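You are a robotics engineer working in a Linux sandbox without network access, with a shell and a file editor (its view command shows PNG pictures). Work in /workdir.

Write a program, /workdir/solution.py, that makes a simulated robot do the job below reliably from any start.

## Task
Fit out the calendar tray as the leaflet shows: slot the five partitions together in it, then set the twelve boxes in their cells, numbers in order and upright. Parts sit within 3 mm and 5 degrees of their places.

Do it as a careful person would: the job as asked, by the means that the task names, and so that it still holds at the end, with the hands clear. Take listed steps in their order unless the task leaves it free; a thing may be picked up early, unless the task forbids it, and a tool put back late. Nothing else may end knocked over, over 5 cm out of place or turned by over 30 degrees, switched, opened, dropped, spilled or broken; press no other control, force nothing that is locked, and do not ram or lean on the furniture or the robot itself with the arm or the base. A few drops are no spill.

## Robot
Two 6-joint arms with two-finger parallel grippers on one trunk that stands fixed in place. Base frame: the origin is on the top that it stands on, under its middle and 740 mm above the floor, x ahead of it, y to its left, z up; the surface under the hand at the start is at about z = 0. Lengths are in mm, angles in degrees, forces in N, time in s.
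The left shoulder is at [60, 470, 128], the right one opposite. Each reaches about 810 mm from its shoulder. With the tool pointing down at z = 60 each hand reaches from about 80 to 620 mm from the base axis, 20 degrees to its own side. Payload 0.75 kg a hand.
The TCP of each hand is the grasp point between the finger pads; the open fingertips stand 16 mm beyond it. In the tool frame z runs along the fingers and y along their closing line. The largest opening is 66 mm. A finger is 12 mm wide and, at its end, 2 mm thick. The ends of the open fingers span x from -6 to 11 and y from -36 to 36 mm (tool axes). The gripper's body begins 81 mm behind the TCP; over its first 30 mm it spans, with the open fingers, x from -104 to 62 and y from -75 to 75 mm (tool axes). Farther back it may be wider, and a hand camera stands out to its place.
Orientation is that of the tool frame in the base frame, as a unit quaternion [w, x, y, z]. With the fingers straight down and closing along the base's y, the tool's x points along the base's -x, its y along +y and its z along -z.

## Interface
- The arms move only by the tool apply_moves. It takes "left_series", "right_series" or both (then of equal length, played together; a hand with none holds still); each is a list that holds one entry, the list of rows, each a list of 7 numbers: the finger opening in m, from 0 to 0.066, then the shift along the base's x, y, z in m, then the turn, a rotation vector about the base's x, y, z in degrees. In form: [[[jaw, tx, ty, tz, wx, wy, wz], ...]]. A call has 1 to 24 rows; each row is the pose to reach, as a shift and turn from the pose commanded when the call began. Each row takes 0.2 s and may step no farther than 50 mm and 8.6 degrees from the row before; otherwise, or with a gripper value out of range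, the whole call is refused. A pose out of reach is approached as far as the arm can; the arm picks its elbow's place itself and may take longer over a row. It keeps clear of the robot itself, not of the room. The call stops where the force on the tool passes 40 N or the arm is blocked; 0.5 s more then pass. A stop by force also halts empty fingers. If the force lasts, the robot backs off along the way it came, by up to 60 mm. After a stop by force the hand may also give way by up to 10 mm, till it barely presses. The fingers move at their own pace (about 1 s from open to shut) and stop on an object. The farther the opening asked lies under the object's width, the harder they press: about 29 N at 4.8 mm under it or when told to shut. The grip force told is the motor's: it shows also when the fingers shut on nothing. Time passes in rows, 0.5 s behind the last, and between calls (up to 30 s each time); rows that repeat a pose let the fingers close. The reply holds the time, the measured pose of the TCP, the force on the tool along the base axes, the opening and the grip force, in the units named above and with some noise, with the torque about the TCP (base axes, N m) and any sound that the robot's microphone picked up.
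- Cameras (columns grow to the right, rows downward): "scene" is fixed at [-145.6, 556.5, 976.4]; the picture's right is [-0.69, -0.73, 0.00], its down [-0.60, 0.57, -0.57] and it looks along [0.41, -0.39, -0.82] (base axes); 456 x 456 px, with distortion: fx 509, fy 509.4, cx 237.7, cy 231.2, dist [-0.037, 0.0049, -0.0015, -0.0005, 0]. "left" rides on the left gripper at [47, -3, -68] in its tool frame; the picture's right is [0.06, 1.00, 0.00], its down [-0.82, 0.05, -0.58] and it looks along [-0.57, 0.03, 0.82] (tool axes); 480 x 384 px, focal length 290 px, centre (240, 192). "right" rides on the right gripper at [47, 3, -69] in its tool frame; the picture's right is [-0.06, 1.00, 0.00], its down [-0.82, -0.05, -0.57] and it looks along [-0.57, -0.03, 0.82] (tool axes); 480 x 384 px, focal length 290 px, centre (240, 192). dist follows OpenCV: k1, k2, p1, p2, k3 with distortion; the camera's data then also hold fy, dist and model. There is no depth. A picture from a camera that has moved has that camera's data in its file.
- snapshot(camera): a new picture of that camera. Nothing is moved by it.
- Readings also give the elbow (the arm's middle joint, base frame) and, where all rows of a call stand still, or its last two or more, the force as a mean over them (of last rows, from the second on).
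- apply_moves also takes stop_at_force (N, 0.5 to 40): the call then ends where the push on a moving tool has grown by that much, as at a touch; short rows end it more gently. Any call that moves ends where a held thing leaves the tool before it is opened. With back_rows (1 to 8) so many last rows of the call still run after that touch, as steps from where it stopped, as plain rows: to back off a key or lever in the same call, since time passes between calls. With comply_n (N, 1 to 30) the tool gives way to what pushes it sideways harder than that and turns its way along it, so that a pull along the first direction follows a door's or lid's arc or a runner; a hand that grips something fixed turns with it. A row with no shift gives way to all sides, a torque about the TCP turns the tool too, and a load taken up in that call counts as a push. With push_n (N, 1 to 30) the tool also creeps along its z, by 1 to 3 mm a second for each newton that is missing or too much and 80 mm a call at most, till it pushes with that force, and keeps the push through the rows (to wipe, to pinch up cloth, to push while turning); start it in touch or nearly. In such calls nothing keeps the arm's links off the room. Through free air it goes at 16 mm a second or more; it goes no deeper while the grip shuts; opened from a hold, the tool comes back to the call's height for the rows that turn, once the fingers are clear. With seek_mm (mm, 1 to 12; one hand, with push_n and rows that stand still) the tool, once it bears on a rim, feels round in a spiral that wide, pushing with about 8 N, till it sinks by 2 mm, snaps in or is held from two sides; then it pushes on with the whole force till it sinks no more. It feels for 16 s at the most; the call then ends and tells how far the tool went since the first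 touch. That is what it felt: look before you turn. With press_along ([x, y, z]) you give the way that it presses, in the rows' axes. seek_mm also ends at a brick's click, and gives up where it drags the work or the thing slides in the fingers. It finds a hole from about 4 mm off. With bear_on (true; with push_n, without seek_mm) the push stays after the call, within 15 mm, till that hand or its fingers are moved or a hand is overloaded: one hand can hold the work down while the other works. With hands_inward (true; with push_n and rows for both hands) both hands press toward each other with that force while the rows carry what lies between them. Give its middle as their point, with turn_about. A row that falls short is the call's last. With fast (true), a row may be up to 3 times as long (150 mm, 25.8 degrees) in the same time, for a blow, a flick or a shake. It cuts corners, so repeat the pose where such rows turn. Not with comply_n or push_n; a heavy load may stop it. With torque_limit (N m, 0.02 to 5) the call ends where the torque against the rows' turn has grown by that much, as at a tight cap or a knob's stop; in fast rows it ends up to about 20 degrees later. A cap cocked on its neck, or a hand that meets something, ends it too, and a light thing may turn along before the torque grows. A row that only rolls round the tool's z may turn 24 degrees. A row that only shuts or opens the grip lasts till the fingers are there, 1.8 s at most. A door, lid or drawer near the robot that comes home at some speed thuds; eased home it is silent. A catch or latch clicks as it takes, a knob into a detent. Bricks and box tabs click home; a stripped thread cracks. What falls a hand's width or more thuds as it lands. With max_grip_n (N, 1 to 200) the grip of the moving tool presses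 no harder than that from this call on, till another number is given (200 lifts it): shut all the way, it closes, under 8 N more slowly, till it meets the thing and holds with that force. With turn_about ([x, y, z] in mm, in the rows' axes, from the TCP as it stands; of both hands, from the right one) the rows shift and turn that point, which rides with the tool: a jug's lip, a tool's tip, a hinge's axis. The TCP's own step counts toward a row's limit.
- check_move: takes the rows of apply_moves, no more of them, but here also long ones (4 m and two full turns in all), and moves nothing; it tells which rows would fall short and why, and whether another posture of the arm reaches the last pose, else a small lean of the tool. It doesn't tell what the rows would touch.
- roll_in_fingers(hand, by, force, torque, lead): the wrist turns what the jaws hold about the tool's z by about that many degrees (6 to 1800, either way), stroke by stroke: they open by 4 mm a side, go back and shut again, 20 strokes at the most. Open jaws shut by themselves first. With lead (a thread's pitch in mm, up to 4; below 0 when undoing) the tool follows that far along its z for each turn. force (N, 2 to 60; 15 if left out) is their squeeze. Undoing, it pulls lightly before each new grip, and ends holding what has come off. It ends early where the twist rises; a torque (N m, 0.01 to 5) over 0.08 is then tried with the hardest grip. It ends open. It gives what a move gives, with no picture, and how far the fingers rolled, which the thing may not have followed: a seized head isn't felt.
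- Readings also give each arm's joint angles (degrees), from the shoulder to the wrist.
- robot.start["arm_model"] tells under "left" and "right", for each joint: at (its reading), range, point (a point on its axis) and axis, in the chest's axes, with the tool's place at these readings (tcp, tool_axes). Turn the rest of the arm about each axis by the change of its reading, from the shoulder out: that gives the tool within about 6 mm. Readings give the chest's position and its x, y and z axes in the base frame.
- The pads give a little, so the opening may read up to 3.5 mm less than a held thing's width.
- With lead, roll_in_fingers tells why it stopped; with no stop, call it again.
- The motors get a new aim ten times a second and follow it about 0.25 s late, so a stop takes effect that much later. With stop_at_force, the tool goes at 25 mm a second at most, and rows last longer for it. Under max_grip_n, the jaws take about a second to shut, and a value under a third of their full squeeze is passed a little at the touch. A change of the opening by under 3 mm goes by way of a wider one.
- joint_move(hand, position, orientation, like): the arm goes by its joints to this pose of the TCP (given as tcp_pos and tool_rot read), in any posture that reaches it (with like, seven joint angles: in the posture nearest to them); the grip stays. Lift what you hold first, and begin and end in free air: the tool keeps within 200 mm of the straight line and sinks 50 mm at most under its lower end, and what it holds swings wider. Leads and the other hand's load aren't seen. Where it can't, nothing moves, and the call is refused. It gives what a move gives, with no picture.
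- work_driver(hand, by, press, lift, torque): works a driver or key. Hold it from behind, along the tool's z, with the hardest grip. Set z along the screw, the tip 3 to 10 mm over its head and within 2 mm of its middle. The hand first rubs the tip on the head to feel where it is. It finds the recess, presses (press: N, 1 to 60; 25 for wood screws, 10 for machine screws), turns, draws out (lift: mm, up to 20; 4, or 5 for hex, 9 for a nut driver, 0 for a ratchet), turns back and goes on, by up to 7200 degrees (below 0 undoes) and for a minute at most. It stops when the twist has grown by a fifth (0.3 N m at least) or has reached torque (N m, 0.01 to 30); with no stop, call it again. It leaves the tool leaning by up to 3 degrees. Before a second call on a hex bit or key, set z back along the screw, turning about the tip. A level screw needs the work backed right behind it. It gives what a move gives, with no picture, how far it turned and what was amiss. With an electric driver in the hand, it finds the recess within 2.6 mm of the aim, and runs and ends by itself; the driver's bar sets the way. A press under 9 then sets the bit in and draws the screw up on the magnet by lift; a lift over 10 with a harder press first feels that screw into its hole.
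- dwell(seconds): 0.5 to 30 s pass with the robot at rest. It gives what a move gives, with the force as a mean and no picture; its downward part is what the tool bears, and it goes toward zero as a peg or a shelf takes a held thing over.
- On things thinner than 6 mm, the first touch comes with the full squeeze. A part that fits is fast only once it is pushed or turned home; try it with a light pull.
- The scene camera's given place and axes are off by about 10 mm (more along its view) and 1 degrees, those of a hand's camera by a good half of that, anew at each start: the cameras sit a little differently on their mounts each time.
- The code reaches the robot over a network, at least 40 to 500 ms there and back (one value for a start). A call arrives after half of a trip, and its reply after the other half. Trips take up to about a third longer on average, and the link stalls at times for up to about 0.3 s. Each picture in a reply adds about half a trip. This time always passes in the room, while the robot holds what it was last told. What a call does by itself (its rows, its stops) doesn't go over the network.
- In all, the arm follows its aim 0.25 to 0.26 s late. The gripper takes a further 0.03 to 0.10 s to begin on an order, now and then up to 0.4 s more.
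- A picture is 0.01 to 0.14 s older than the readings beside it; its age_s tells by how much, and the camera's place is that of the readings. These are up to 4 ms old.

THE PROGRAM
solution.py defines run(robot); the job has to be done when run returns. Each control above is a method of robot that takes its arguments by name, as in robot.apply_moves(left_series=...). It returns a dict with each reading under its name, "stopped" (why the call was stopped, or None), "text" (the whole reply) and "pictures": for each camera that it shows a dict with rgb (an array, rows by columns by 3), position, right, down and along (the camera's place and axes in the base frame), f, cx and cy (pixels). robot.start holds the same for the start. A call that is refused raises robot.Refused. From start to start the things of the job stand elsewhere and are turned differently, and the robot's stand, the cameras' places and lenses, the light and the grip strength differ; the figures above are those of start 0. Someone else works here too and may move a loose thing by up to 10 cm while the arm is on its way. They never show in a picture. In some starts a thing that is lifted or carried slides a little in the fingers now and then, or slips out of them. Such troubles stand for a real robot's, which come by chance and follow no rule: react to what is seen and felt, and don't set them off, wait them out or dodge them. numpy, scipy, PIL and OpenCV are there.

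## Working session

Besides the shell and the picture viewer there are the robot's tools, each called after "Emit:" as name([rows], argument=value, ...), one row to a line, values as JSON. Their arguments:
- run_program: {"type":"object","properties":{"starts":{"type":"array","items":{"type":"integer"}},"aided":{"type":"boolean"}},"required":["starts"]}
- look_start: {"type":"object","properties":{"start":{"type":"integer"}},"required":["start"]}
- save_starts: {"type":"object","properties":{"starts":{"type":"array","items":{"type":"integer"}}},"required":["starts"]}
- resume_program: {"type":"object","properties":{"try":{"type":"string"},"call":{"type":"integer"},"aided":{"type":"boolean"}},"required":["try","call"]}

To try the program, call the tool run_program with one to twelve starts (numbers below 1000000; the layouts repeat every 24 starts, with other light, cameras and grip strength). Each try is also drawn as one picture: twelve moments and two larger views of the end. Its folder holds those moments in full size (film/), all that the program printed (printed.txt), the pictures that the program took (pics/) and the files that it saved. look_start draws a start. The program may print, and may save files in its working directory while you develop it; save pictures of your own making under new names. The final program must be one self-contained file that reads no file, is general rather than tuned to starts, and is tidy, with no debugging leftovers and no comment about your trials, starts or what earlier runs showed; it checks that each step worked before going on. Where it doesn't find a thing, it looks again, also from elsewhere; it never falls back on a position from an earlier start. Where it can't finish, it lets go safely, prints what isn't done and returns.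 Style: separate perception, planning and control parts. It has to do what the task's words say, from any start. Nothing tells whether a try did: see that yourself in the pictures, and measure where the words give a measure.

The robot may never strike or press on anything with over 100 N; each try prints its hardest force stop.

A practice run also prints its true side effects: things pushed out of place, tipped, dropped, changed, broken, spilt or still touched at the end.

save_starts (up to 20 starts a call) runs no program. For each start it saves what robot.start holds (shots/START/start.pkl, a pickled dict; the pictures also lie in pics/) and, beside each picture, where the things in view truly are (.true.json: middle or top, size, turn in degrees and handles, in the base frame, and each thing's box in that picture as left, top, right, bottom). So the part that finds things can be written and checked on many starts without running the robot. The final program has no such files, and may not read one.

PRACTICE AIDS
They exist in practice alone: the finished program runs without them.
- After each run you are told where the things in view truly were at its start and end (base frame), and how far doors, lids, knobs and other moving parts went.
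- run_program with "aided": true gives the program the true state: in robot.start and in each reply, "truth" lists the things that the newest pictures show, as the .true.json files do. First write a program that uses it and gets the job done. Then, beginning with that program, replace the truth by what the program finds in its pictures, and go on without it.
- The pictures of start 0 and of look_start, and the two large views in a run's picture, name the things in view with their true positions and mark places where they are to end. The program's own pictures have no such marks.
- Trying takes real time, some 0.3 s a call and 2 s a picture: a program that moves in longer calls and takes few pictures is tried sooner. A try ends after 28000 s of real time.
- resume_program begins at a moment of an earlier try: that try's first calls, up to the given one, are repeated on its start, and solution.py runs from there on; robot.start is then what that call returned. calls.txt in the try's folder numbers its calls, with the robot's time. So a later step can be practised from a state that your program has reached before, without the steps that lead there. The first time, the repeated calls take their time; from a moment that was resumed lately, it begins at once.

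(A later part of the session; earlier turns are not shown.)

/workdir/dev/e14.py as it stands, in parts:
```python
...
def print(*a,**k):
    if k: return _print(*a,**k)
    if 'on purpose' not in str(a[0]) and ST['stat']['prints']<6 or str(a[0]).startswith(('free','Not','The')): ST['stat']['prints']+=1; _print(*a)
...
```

View /workdir/view/ends_042_a.png

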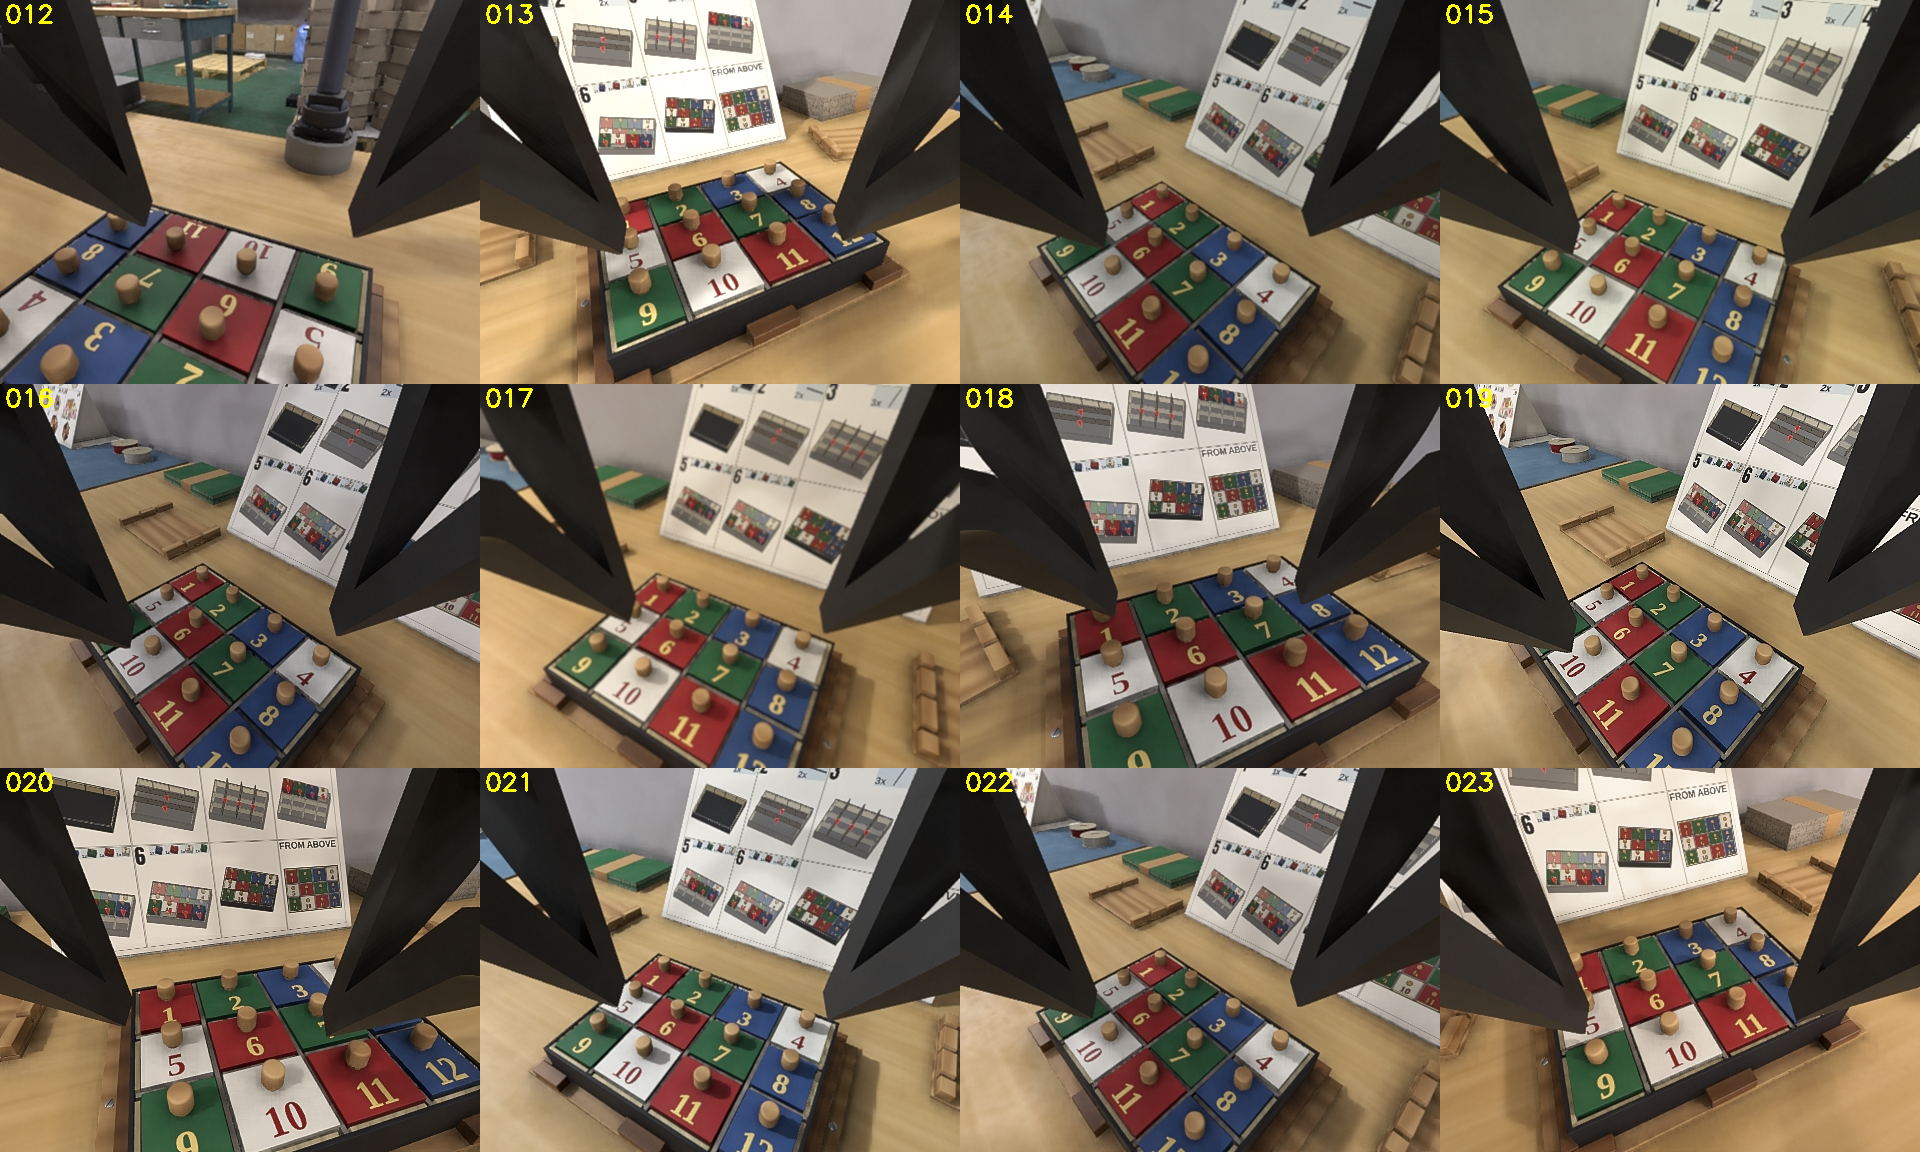

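View /workdir/view/ends_042_b.png

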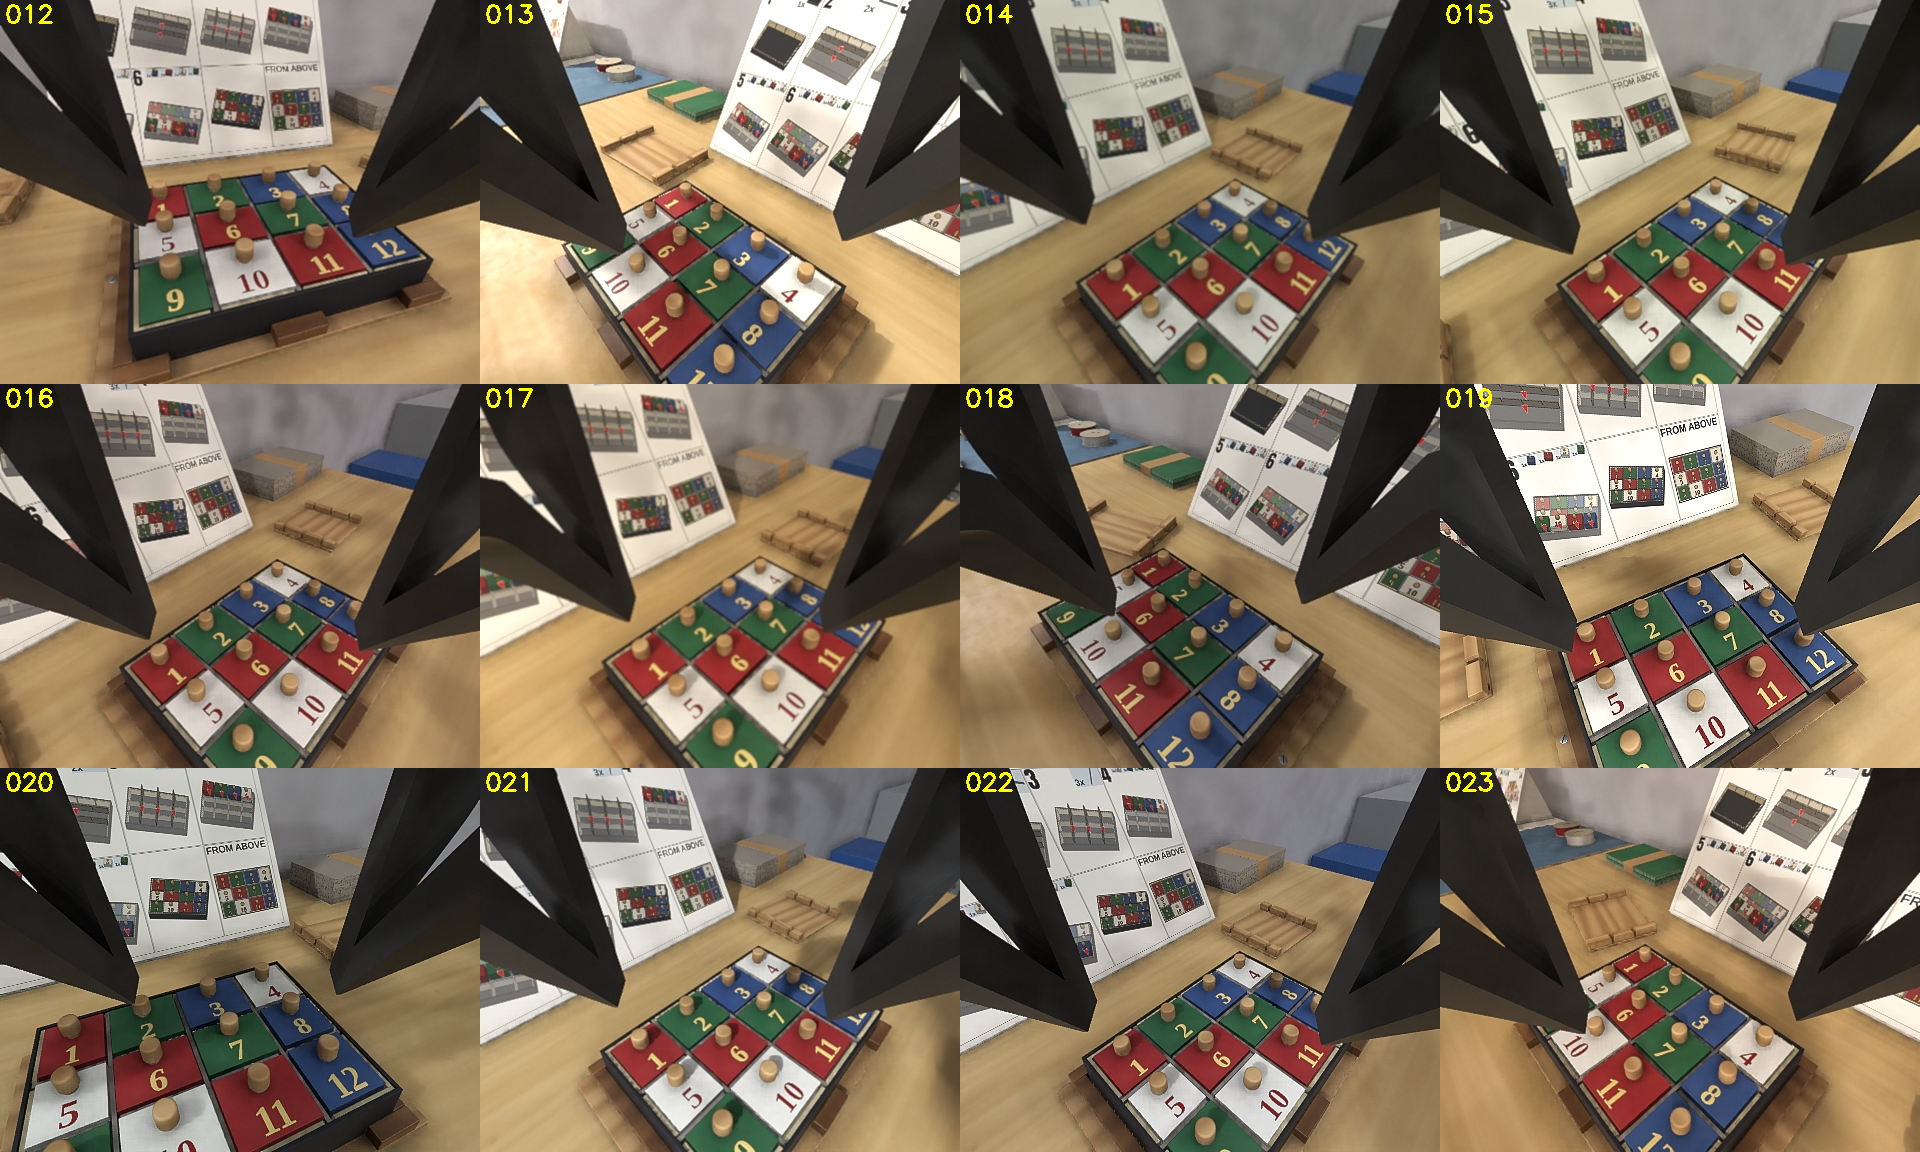

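```bash
cd /workdir && python - <<'E'
import cv2,numpy as np
L=[('6019',n) for n in '255_right 258_right'.split()]+[('6018',n) for n in '609_right 611_right 615_right 618_right 622_right 624_right'.split()]
ims=[]
for r,n in L:
    im=cv2.imread(f'runs/042_start{r}/pics/{n}.png')[::-1,::-1].copy(); cv2.putText(im,r+' '+n,(5,22),0,.8,(0,255,255),2); ims.append(im)
cv2.imwrite('view/t6018.png',np.vstack([np.hstack(ims[i:i+4]) for i in range(0,8,4)]))
E
cat src/h_control.py | sed -n 1,131p
```

```text
# =====================================================================================
# Control
# =====================================================================================

class Trouble(Exception):
    """A step didn't work."""


Source = namedtuple("Source", "pose seat hand")


def tool_pose(reply, side):
    w, x, y, z = reply[f"{side}_tool_rot"]
    return pose(reply[f"{side}_tcp_pos"], Rotation.from_quat([x, y, z, w]).as_matrix())


def camera_pose(picture):
    axes = np.array([picture["right"], picture["down"], picture["along"]]).T
    return pose(picture["position"], Rotation.from_matrix(axes).as_matrix())


class Arm:
    """One arm: what it reads, where it is meant to be, what it was told for that, and what it holds."""

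    def __init__(self, side, start):
        self.side, self.sign = side, 1 if side == "right" else -1
        self.kinematics = Kinematics(start["arm_model"][side], start["chest position"])
        self.read, self.opening = tool_pose(start, side), start[f"{side}_opening"]
        self.given_mount = inverse(self.read) @ camera_pose(start["pictures"][side])
        self.mount, self.tint = self.given_mount, 0
        self.jaw, self.heading, self.bias = WIDEST, np.zeros(6), np.zeros(6)
        self.load = self.grip = self.width = self.source = None
        self.resume()

    @property
    def joints(self):
        return self.kinematics.solve(self.read)

    @property
    def holds(self):
        """Whether the shut fingers stand as far apart as they do on the load."""
        return self.load is not None and 0.8 * self.width - 1.5 < self.opening < self.width + 3

    def posed(self, x, y, z, yaw, lean):
        """A pose that is given for the right hand, mirrored for the left one."""
        return hand_pose(x, y * self.sign, z, yaw * self.sign, lean)

    def resume(self):
        """Goes on from where the arm stands, when its last command isn't known."""
        self.meant, self.trips = self.read, 0
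        self.told = self.command_for(self.read)

    def command_for(self, goal):
        """The command under which the arm moves on to a pose, in spite of its joints' sag and friction."""
        joints = self.kinematics.solve(goal)
        change = joints - self.kinematics.solve(self.meant)
        self.meant, self.heading = goal, np.where(np.abs(change) > 0.03, np.sign(change), self.heading)
        lever = math.sin(RAD * (joints[1] + self.kinematics.crank)) + math.sin(RAD * (joints[1] + joints[2]))
        sag = np.array([0, 0.9 * lever - 0.1, 0.33, 0, 0.05, 0])
        play = np.array([0.1, 0.23 + 0.6 * lever, 0.45, 0.12, 0.18, 0.15])
        return displaced(self.kinematics.forward(joints - sag + play * self.heading), self.bias)

    def learn_bias(self, gain):
        """Takes up a share of the miss that the arm shows in free air."""
        miss = gain * difference(self.read, self.meant)
        self.bias, self.meant = self.bias + miss, displaced(self.meant, -miss)

    def row(self, command):
        change = difference(self.told, command)
        return [self.jaw / 1000, *(change[:3] / 1000).tolist(), *change[3:].tolist()]


class Driver:
    """Moves the arms and takes the pictures."""

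    ROWS_A_CALL = 20
    BLOCKED_LAG = 7.0
    RUN_UP = np.array([0, 0.6, 0.6, 0, -1.2, 0])

    def __init__(self, robot, world):
        self.robot, self.world = robot, world

    def snapshot(self, arm):
        picture = self.robot.snapshot(camera=arm.side)["pictures"][arm.side]
        arm.read = camera_pose(picture) @ inverse(arm.given_mount)
        return picture

    def look(self, arm):
        return self.world.view(arm, self.snapshot(arm))

    def _play(self, paths, **limits):
        """Runs arms through poses in terms of their readings."""
        commands = {}
        for arm, path in paths.items():
            corners = [arm.told, *(arm.command_for(goal) for goal in path + path[-1:])]
            commands[arm] = [row for a, b in zip(corners, corners[1:]) for row in straight(a, b)]
        count = max(len(rows) for rows in commands.values())
        for first in range(0, count, self.ROWS_A_CALL):
            series, before = {}, {arm: arm.told for arm in commands}
            for arm, rows in commands.items():
                rows = (rows + rows[-1:] * count)[first:min(first + self.ROWS_A_CALL, count)]
                series[f"{arm.side}_series"], arm.told = [[arm.row(row) for row in rows]], rows[-1]
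            try:
                reply = self.robot.apply_moves(**series, **limits)
            except self.robot.Refused as refusal:
                for arm in paths:
                    arm.told, arm.meant = before[arm], arm.read
                raise Trouble(f"the move was refused: {refusal}") from refusal
            for arm in self.world.arms:
                arm.read, arm.opening = tool_pose(reply, arm.side), reply[f"{arm.side}_opening"]
            if reply["stopped"]:
                for arm in paths:
                    arm.resume()
                raise Trouble(f"the move was stopped: {reply['stopped']}")

    def _reading_for(self, arm, hand):
        return arm.kinematics.forward(self.world.calibration.joints(arm.side, arm.kinematics.within_reach(hand)))

    def travel(self, routes):
        """Takes arms through free air along routes of true poses."""
        self._play({arm: [self._reading_for(arm, hand) for hand in route] for arm, route in routes.items()})
        for arm in routes:
            arm.trips += 1
            arm.learn_bias(max(0.25, 1 / arm.trips))

    def _creep(self, arm, readings, pace):
        corners = [arm.meant, *readings]
        self._play({arm: [row for a, b in zip(corners, corners[1:]) for row in straight(a, b, pace)]})
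```

View /workdir/view/t6018.png

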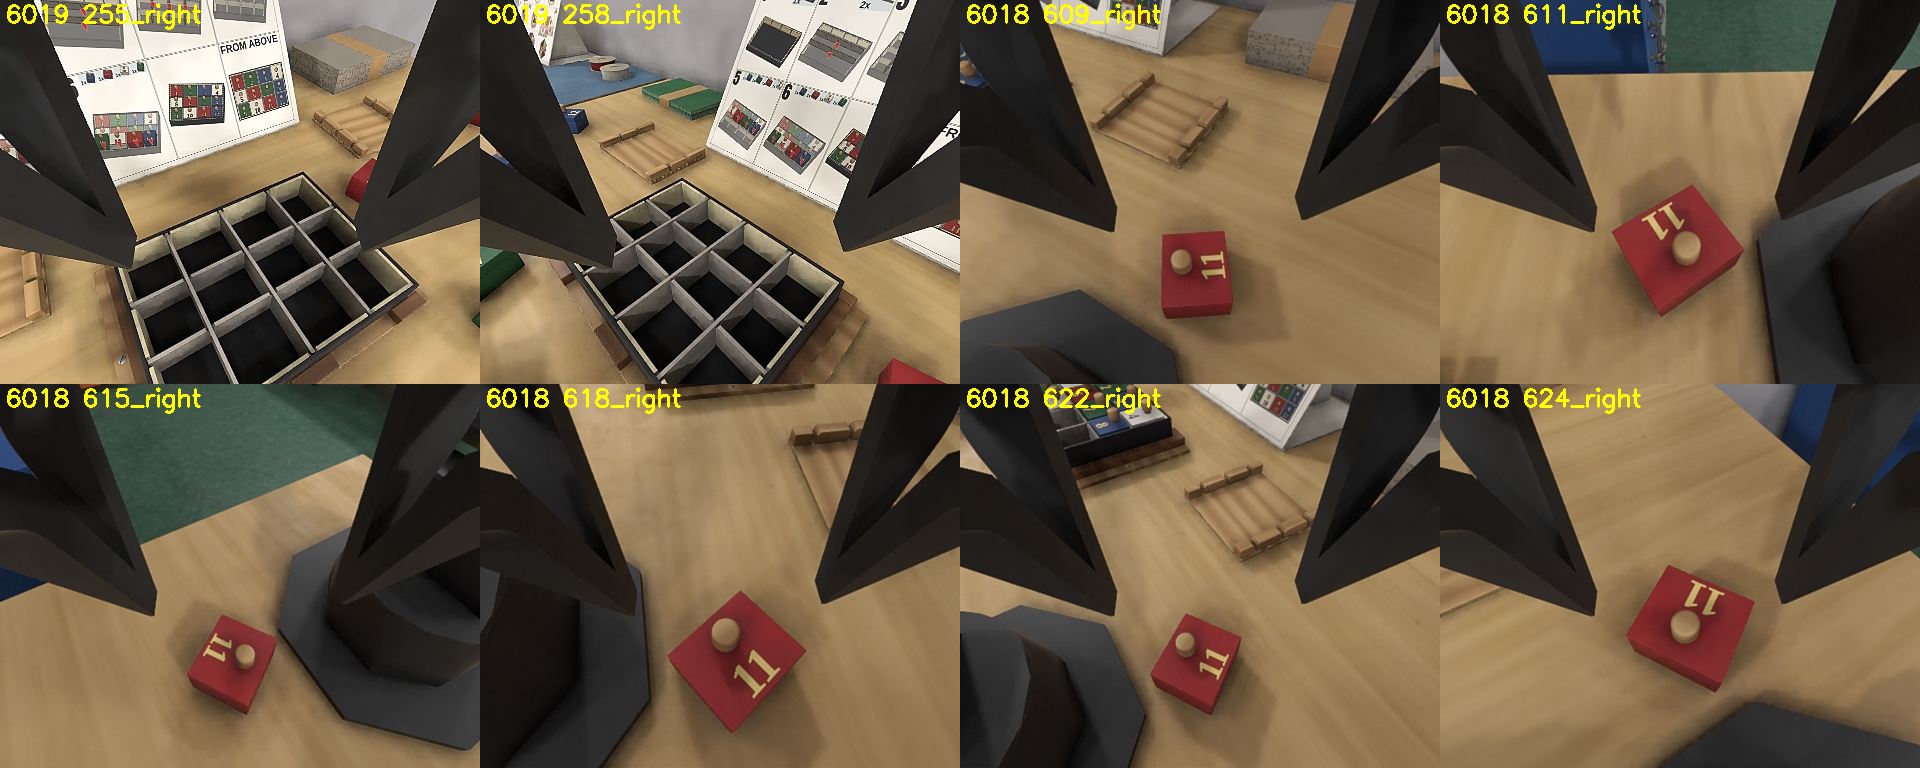

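```bash
cd /workdir && sed -n '545,572p' runs/042_start6018/calls.txt | sed 's/apply_moves/m/;s/snapshot/SNAP/' | tr '\n' ';'; echo; sed -n '/def held_up/,/^$/p' src/h_control.py; cmp solution.py /tmp/solution_plain3.py && echo same
```

```text
545 1175.4 s m;546 1177.2 s m;547 1179.2 s m;548 1179.5 s SNAP;549 1180.0 s SNAP;550 1184.7 s m;551 1189.3 s m;552 1189.6 s SNAP;553 1194.7 s m;554 1195.0 s SNAP;555 1196.9 s m;556 1199.7 s m;557 1202.1 s m;558 1202.4 s SNAP;559 1208.1 s m;560 1211.3 s m;561 1211.6 s SNAP;562 1214.2 s m;563 1216.9 s m;564 1219.1 s m;565 1219.4 s SNAP;566 1224.1 s m;567 1224.4 s SNAP;568 1227.3 s m;569 1229.5 s m;570 1231.7 s m;571 1233.3 s m;572 1234.7 s m;
    def held_up(self, arm):
        return arm.read[2, 3] - arm.meant[2, 3] > self.BLOCKED_LAG

same
```

```bash
cd /workdir && cat > solution.py <<'E'
def run(robot):
    keep = ("time_s", "right_tcp_pos", "right_force", "right_torque")
    print(robot.start["stopped"], [l for l in robot.start["text"].split("\n") if not l.startswith(("left_", "chest"))])
    reply = robot.dwell(seconds=2)
    print("at rest:", {k: reply[k] for k in keep})
E
```

```text
(no output)
```

Emit:
resume_program(try="042_start6018", call=557)

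```text
start 6018: the program ran to its end; ended at 1205 s after 1 calls; force stops 0; side effects: none; picture: runs/043_start6018/film.png
truly, at the start (base frame, mm): long partition middle [354.0, 172.0, 21.0], turned -69.0 degrees; long partition middle [387.0, 185.0, 21.0], turned -69.0 degrees; short partition middle [325.0, -366.0, 21.0], turned -91.0 degrees; short partition middle [361.0, -367.0, 21.0], turned -91.0 degrees; short partition middle [397.0, -368.0, 21.0], turned -91.0 degrees; number one box middle [135.0, -171.0, 26.0], turned 162.0 degrees; number two box middle [96.0, -37.0, 26.0], turned -98.0 degrees; number three box middle [418.0, -107.0, 26.0], turned 61.0 degrees; number four box middle [251.0, -321.0, 26.0], turned 113.0 degrees; number five box middle [256.0, 370.0, 26.0], turned 160.0 degrees; number six box middle [57.0, -206.0, 26.0], turned 79.0 degrees; number seven box middle [123.0, 270.0, 26.0], turned 127.0 degrees; number eight box middle [89.0, 95.0, 26.0], turned 53.0 degrees; number nine box middle [135.0, -334.0, 26.0], turned -170.0 degrees; number ten box middle [235.0, 249.0, 26.0], turned -161.0 degrees; number eleven box middle [213.0, -503.0, 26.0], turned 33.0 degrees
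truly, at the end (base frame, mm): long partition middle [251.0, -80.0, 26.0], turned 90.0 degrees; long partition middle [298.0, -80.0, 26.0], turned 90.0 degrees; short partition middle [274.0, -139.0, 26.0], turned 180.0 degrees; short partition middle [274.0, -80.0, 26.0], turned 180.0 degrees; short partition middle [274.0, -21.0, 26.0], turned 180.0 degrees; number one box middle [325.0, 3.0, 36.0], turned -90.0 degrees; number two box middle [325.0, -51.0, 36.0], turned -90.0 degrees; number three box middle [325.0, -110.0, 36.0], turned -90.0 degrees; number four box middle [324.0, -164.0, 36.0], turned -90.0 degrees; number five box middle [275.0, 3.0, 36.0], turned -90.0 degrees; number six box middle [275.0, -51.0, 36.0], turned -90.0 degrees; number seven box middle [275.0, -109.0, 36.0], turned -90.0 degrees; number eight box middle [275.0, -164.0, 36.0], turned -90.0 degrees; number nine box middle [224.0, 4.0, 36.0], turned -89.0 degrees; number ten box middle [225.0, -50.0, 36.0], turned -90.0 degrees; number eleven box middle [213.0, -503.0, 26.0], turned 33.0 degrees
None ['time_s: 1202.1', 'right_tcp_pos: [215.6, -484.9, 171.7]', 'right_tool_rot: [0.009, 0.835, 0.549, -0.028]', 'right_force: [-0.6, -0.5, 3.3]', 'right_torque: [0.01, 0.14, -0.02]', 'right_opening: 65.9', 'right_finger_force: 0.0', 'right_joint angles: [-2.0, -37.4, 0.0, 133.4, -2.7, 86.1, 111.5]', 'right_elbow: [-74.6, -464.4, 403.3]', "right joints allow a turn about the tool's z of: [60.0, -280.0]"]
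at rest: {'time_s': 1204.9, 'right_tcp_pos': [215.6, -485.0, 171.1], 'right_force': [-0.4, 0.3, 1.8], 'right_torque': [0.03, 0.18, -0.02]}
```

Emit:
resume_program(try="042_start6018", call=564)

```text
start 6018: the program ran to its end; ended at 1222 s after 1 calls; force stops 0; side effects: none; picture: runs/044_start6018/film.png
truly, at the start (base frame, mm): long partition middle [354.0, 172.0, 21.0], turned -69.0 degrees; long partition middle [387.0, 185.0, 21.0], turned -69.0 degrees; short partition middle [325.0, -366.0, 21.0], turned -91.0 degrees; short partition middle [361.0, -367.0, 21.0], turned -91.0 degrees; short partition middle [397.0, -368.0, 21.0], turned -91.0 degrees; number one box middle [135.0, -171.0, 26.0], turned 162.0 degrees; number two box middle [96.0, -37.0, 26.0], turned -98.0 degrees; number three box middle [418.0, -107.0, 26.0], turned 61.0 degrees; number four box middle [251.0, -321.0, 26.0], turned 113.0 degrees; number five box middle [256.0, 370.0, 26.0], turned 160.0 degrees; number six box middle [57.0, -206.0, 26.0], turned 79.0 degrees; number seven box middle [123.0, 270.0, 26.0], turned 127.0 degrees; number eight box middle [89.0, 95.0, 26.0], turned 53.0 degrees; number nine box middle [135.0, -334.0, 26.0], turned -170.0 degrees; number ten box middle [235.0, 249.0, 26.0], turned -161.0 degrees; number eleven box middle [213.0, -503.0, 26.0], turned 33.0 degrees
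truly, at the end (base frame, mm): long partition middle [251.0, -80.0, 26.0], turned 90.0 degrees; long partition middle [298.0, -80.0, 26.0], turned 90.0 degrees; short partition middle [274.0, -139.0, 26.0], turned 180.0 degrees; short partition middle [274.0, -80.0, 26.0], turned 180.0 degrees; short partition middle [274.0, -21.0, 26.0], turned 180.0 degrees; number one box middle [325.0, 3.0, 36.0], turned -90.0 degrees; number two box middle [325.0, -51.0, 36.0], turned -90.0 degrees; number three box middle [325.0, -110.0, 36.0], turned -90.0 degrees; number four box middle [324.0, -164.0, 36.0], turned -90.0 degrees; number five box middle [275.0, 3.0, 36.0], turned -90.0 degrees; number six box middle [275.0, -51.0, 36.0], turned -90.0 degrees; number seven box middle [275.0, -109.0, 36.0], turned -90.0 degrees; number eight box middle [275.0, -164.0, 36.0], turned -90.0 degrees; number nine box middle [224.0, 4.0, 36.0], turned -89.0 degrees; number ten box middle [225.0, -50.0, 36.0], turned -90.0 degrees; number eleven box middle [213.0, -503.0, 26.0], turned 33.0 degrees
None ['time_s: 1219.1', 'right_tcp_pos: [206.3, -523.6, 167.4]', 'right_tool_rot: [-0.009, -0.55, 0.835, 0.007]', 'right_force: [-1.4, 0.5, 3.4]', 'right_torque: [-0.01, 0.15, -0.02]', 'right_opening: 65.9', 'right_finger_force: 0.0', 'right_joint angles: [-19.7, -38.0, 0.0, 134.5, -0.3, 84.7, -86.4]', 'right_elbow: [-69.6, -423.4, 401.3]', "right joints allow a turn about the tool's z of: [260.0, -80.0]"]
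at rest: {'time_s': 1221.9, 'right_tcp_pos': [206.2, -523.4, 166.8], 'right_force': [-1.3, 1.2, 1.8], 'right_torque': [0.0, 0.19, -0.02]}
```

```bash
cd /workdir && cp /tmp/solution_plain3.py solution.py && cmp solution.py runs/042_start6018/solution.py && echo restored
```

```text
restored
```

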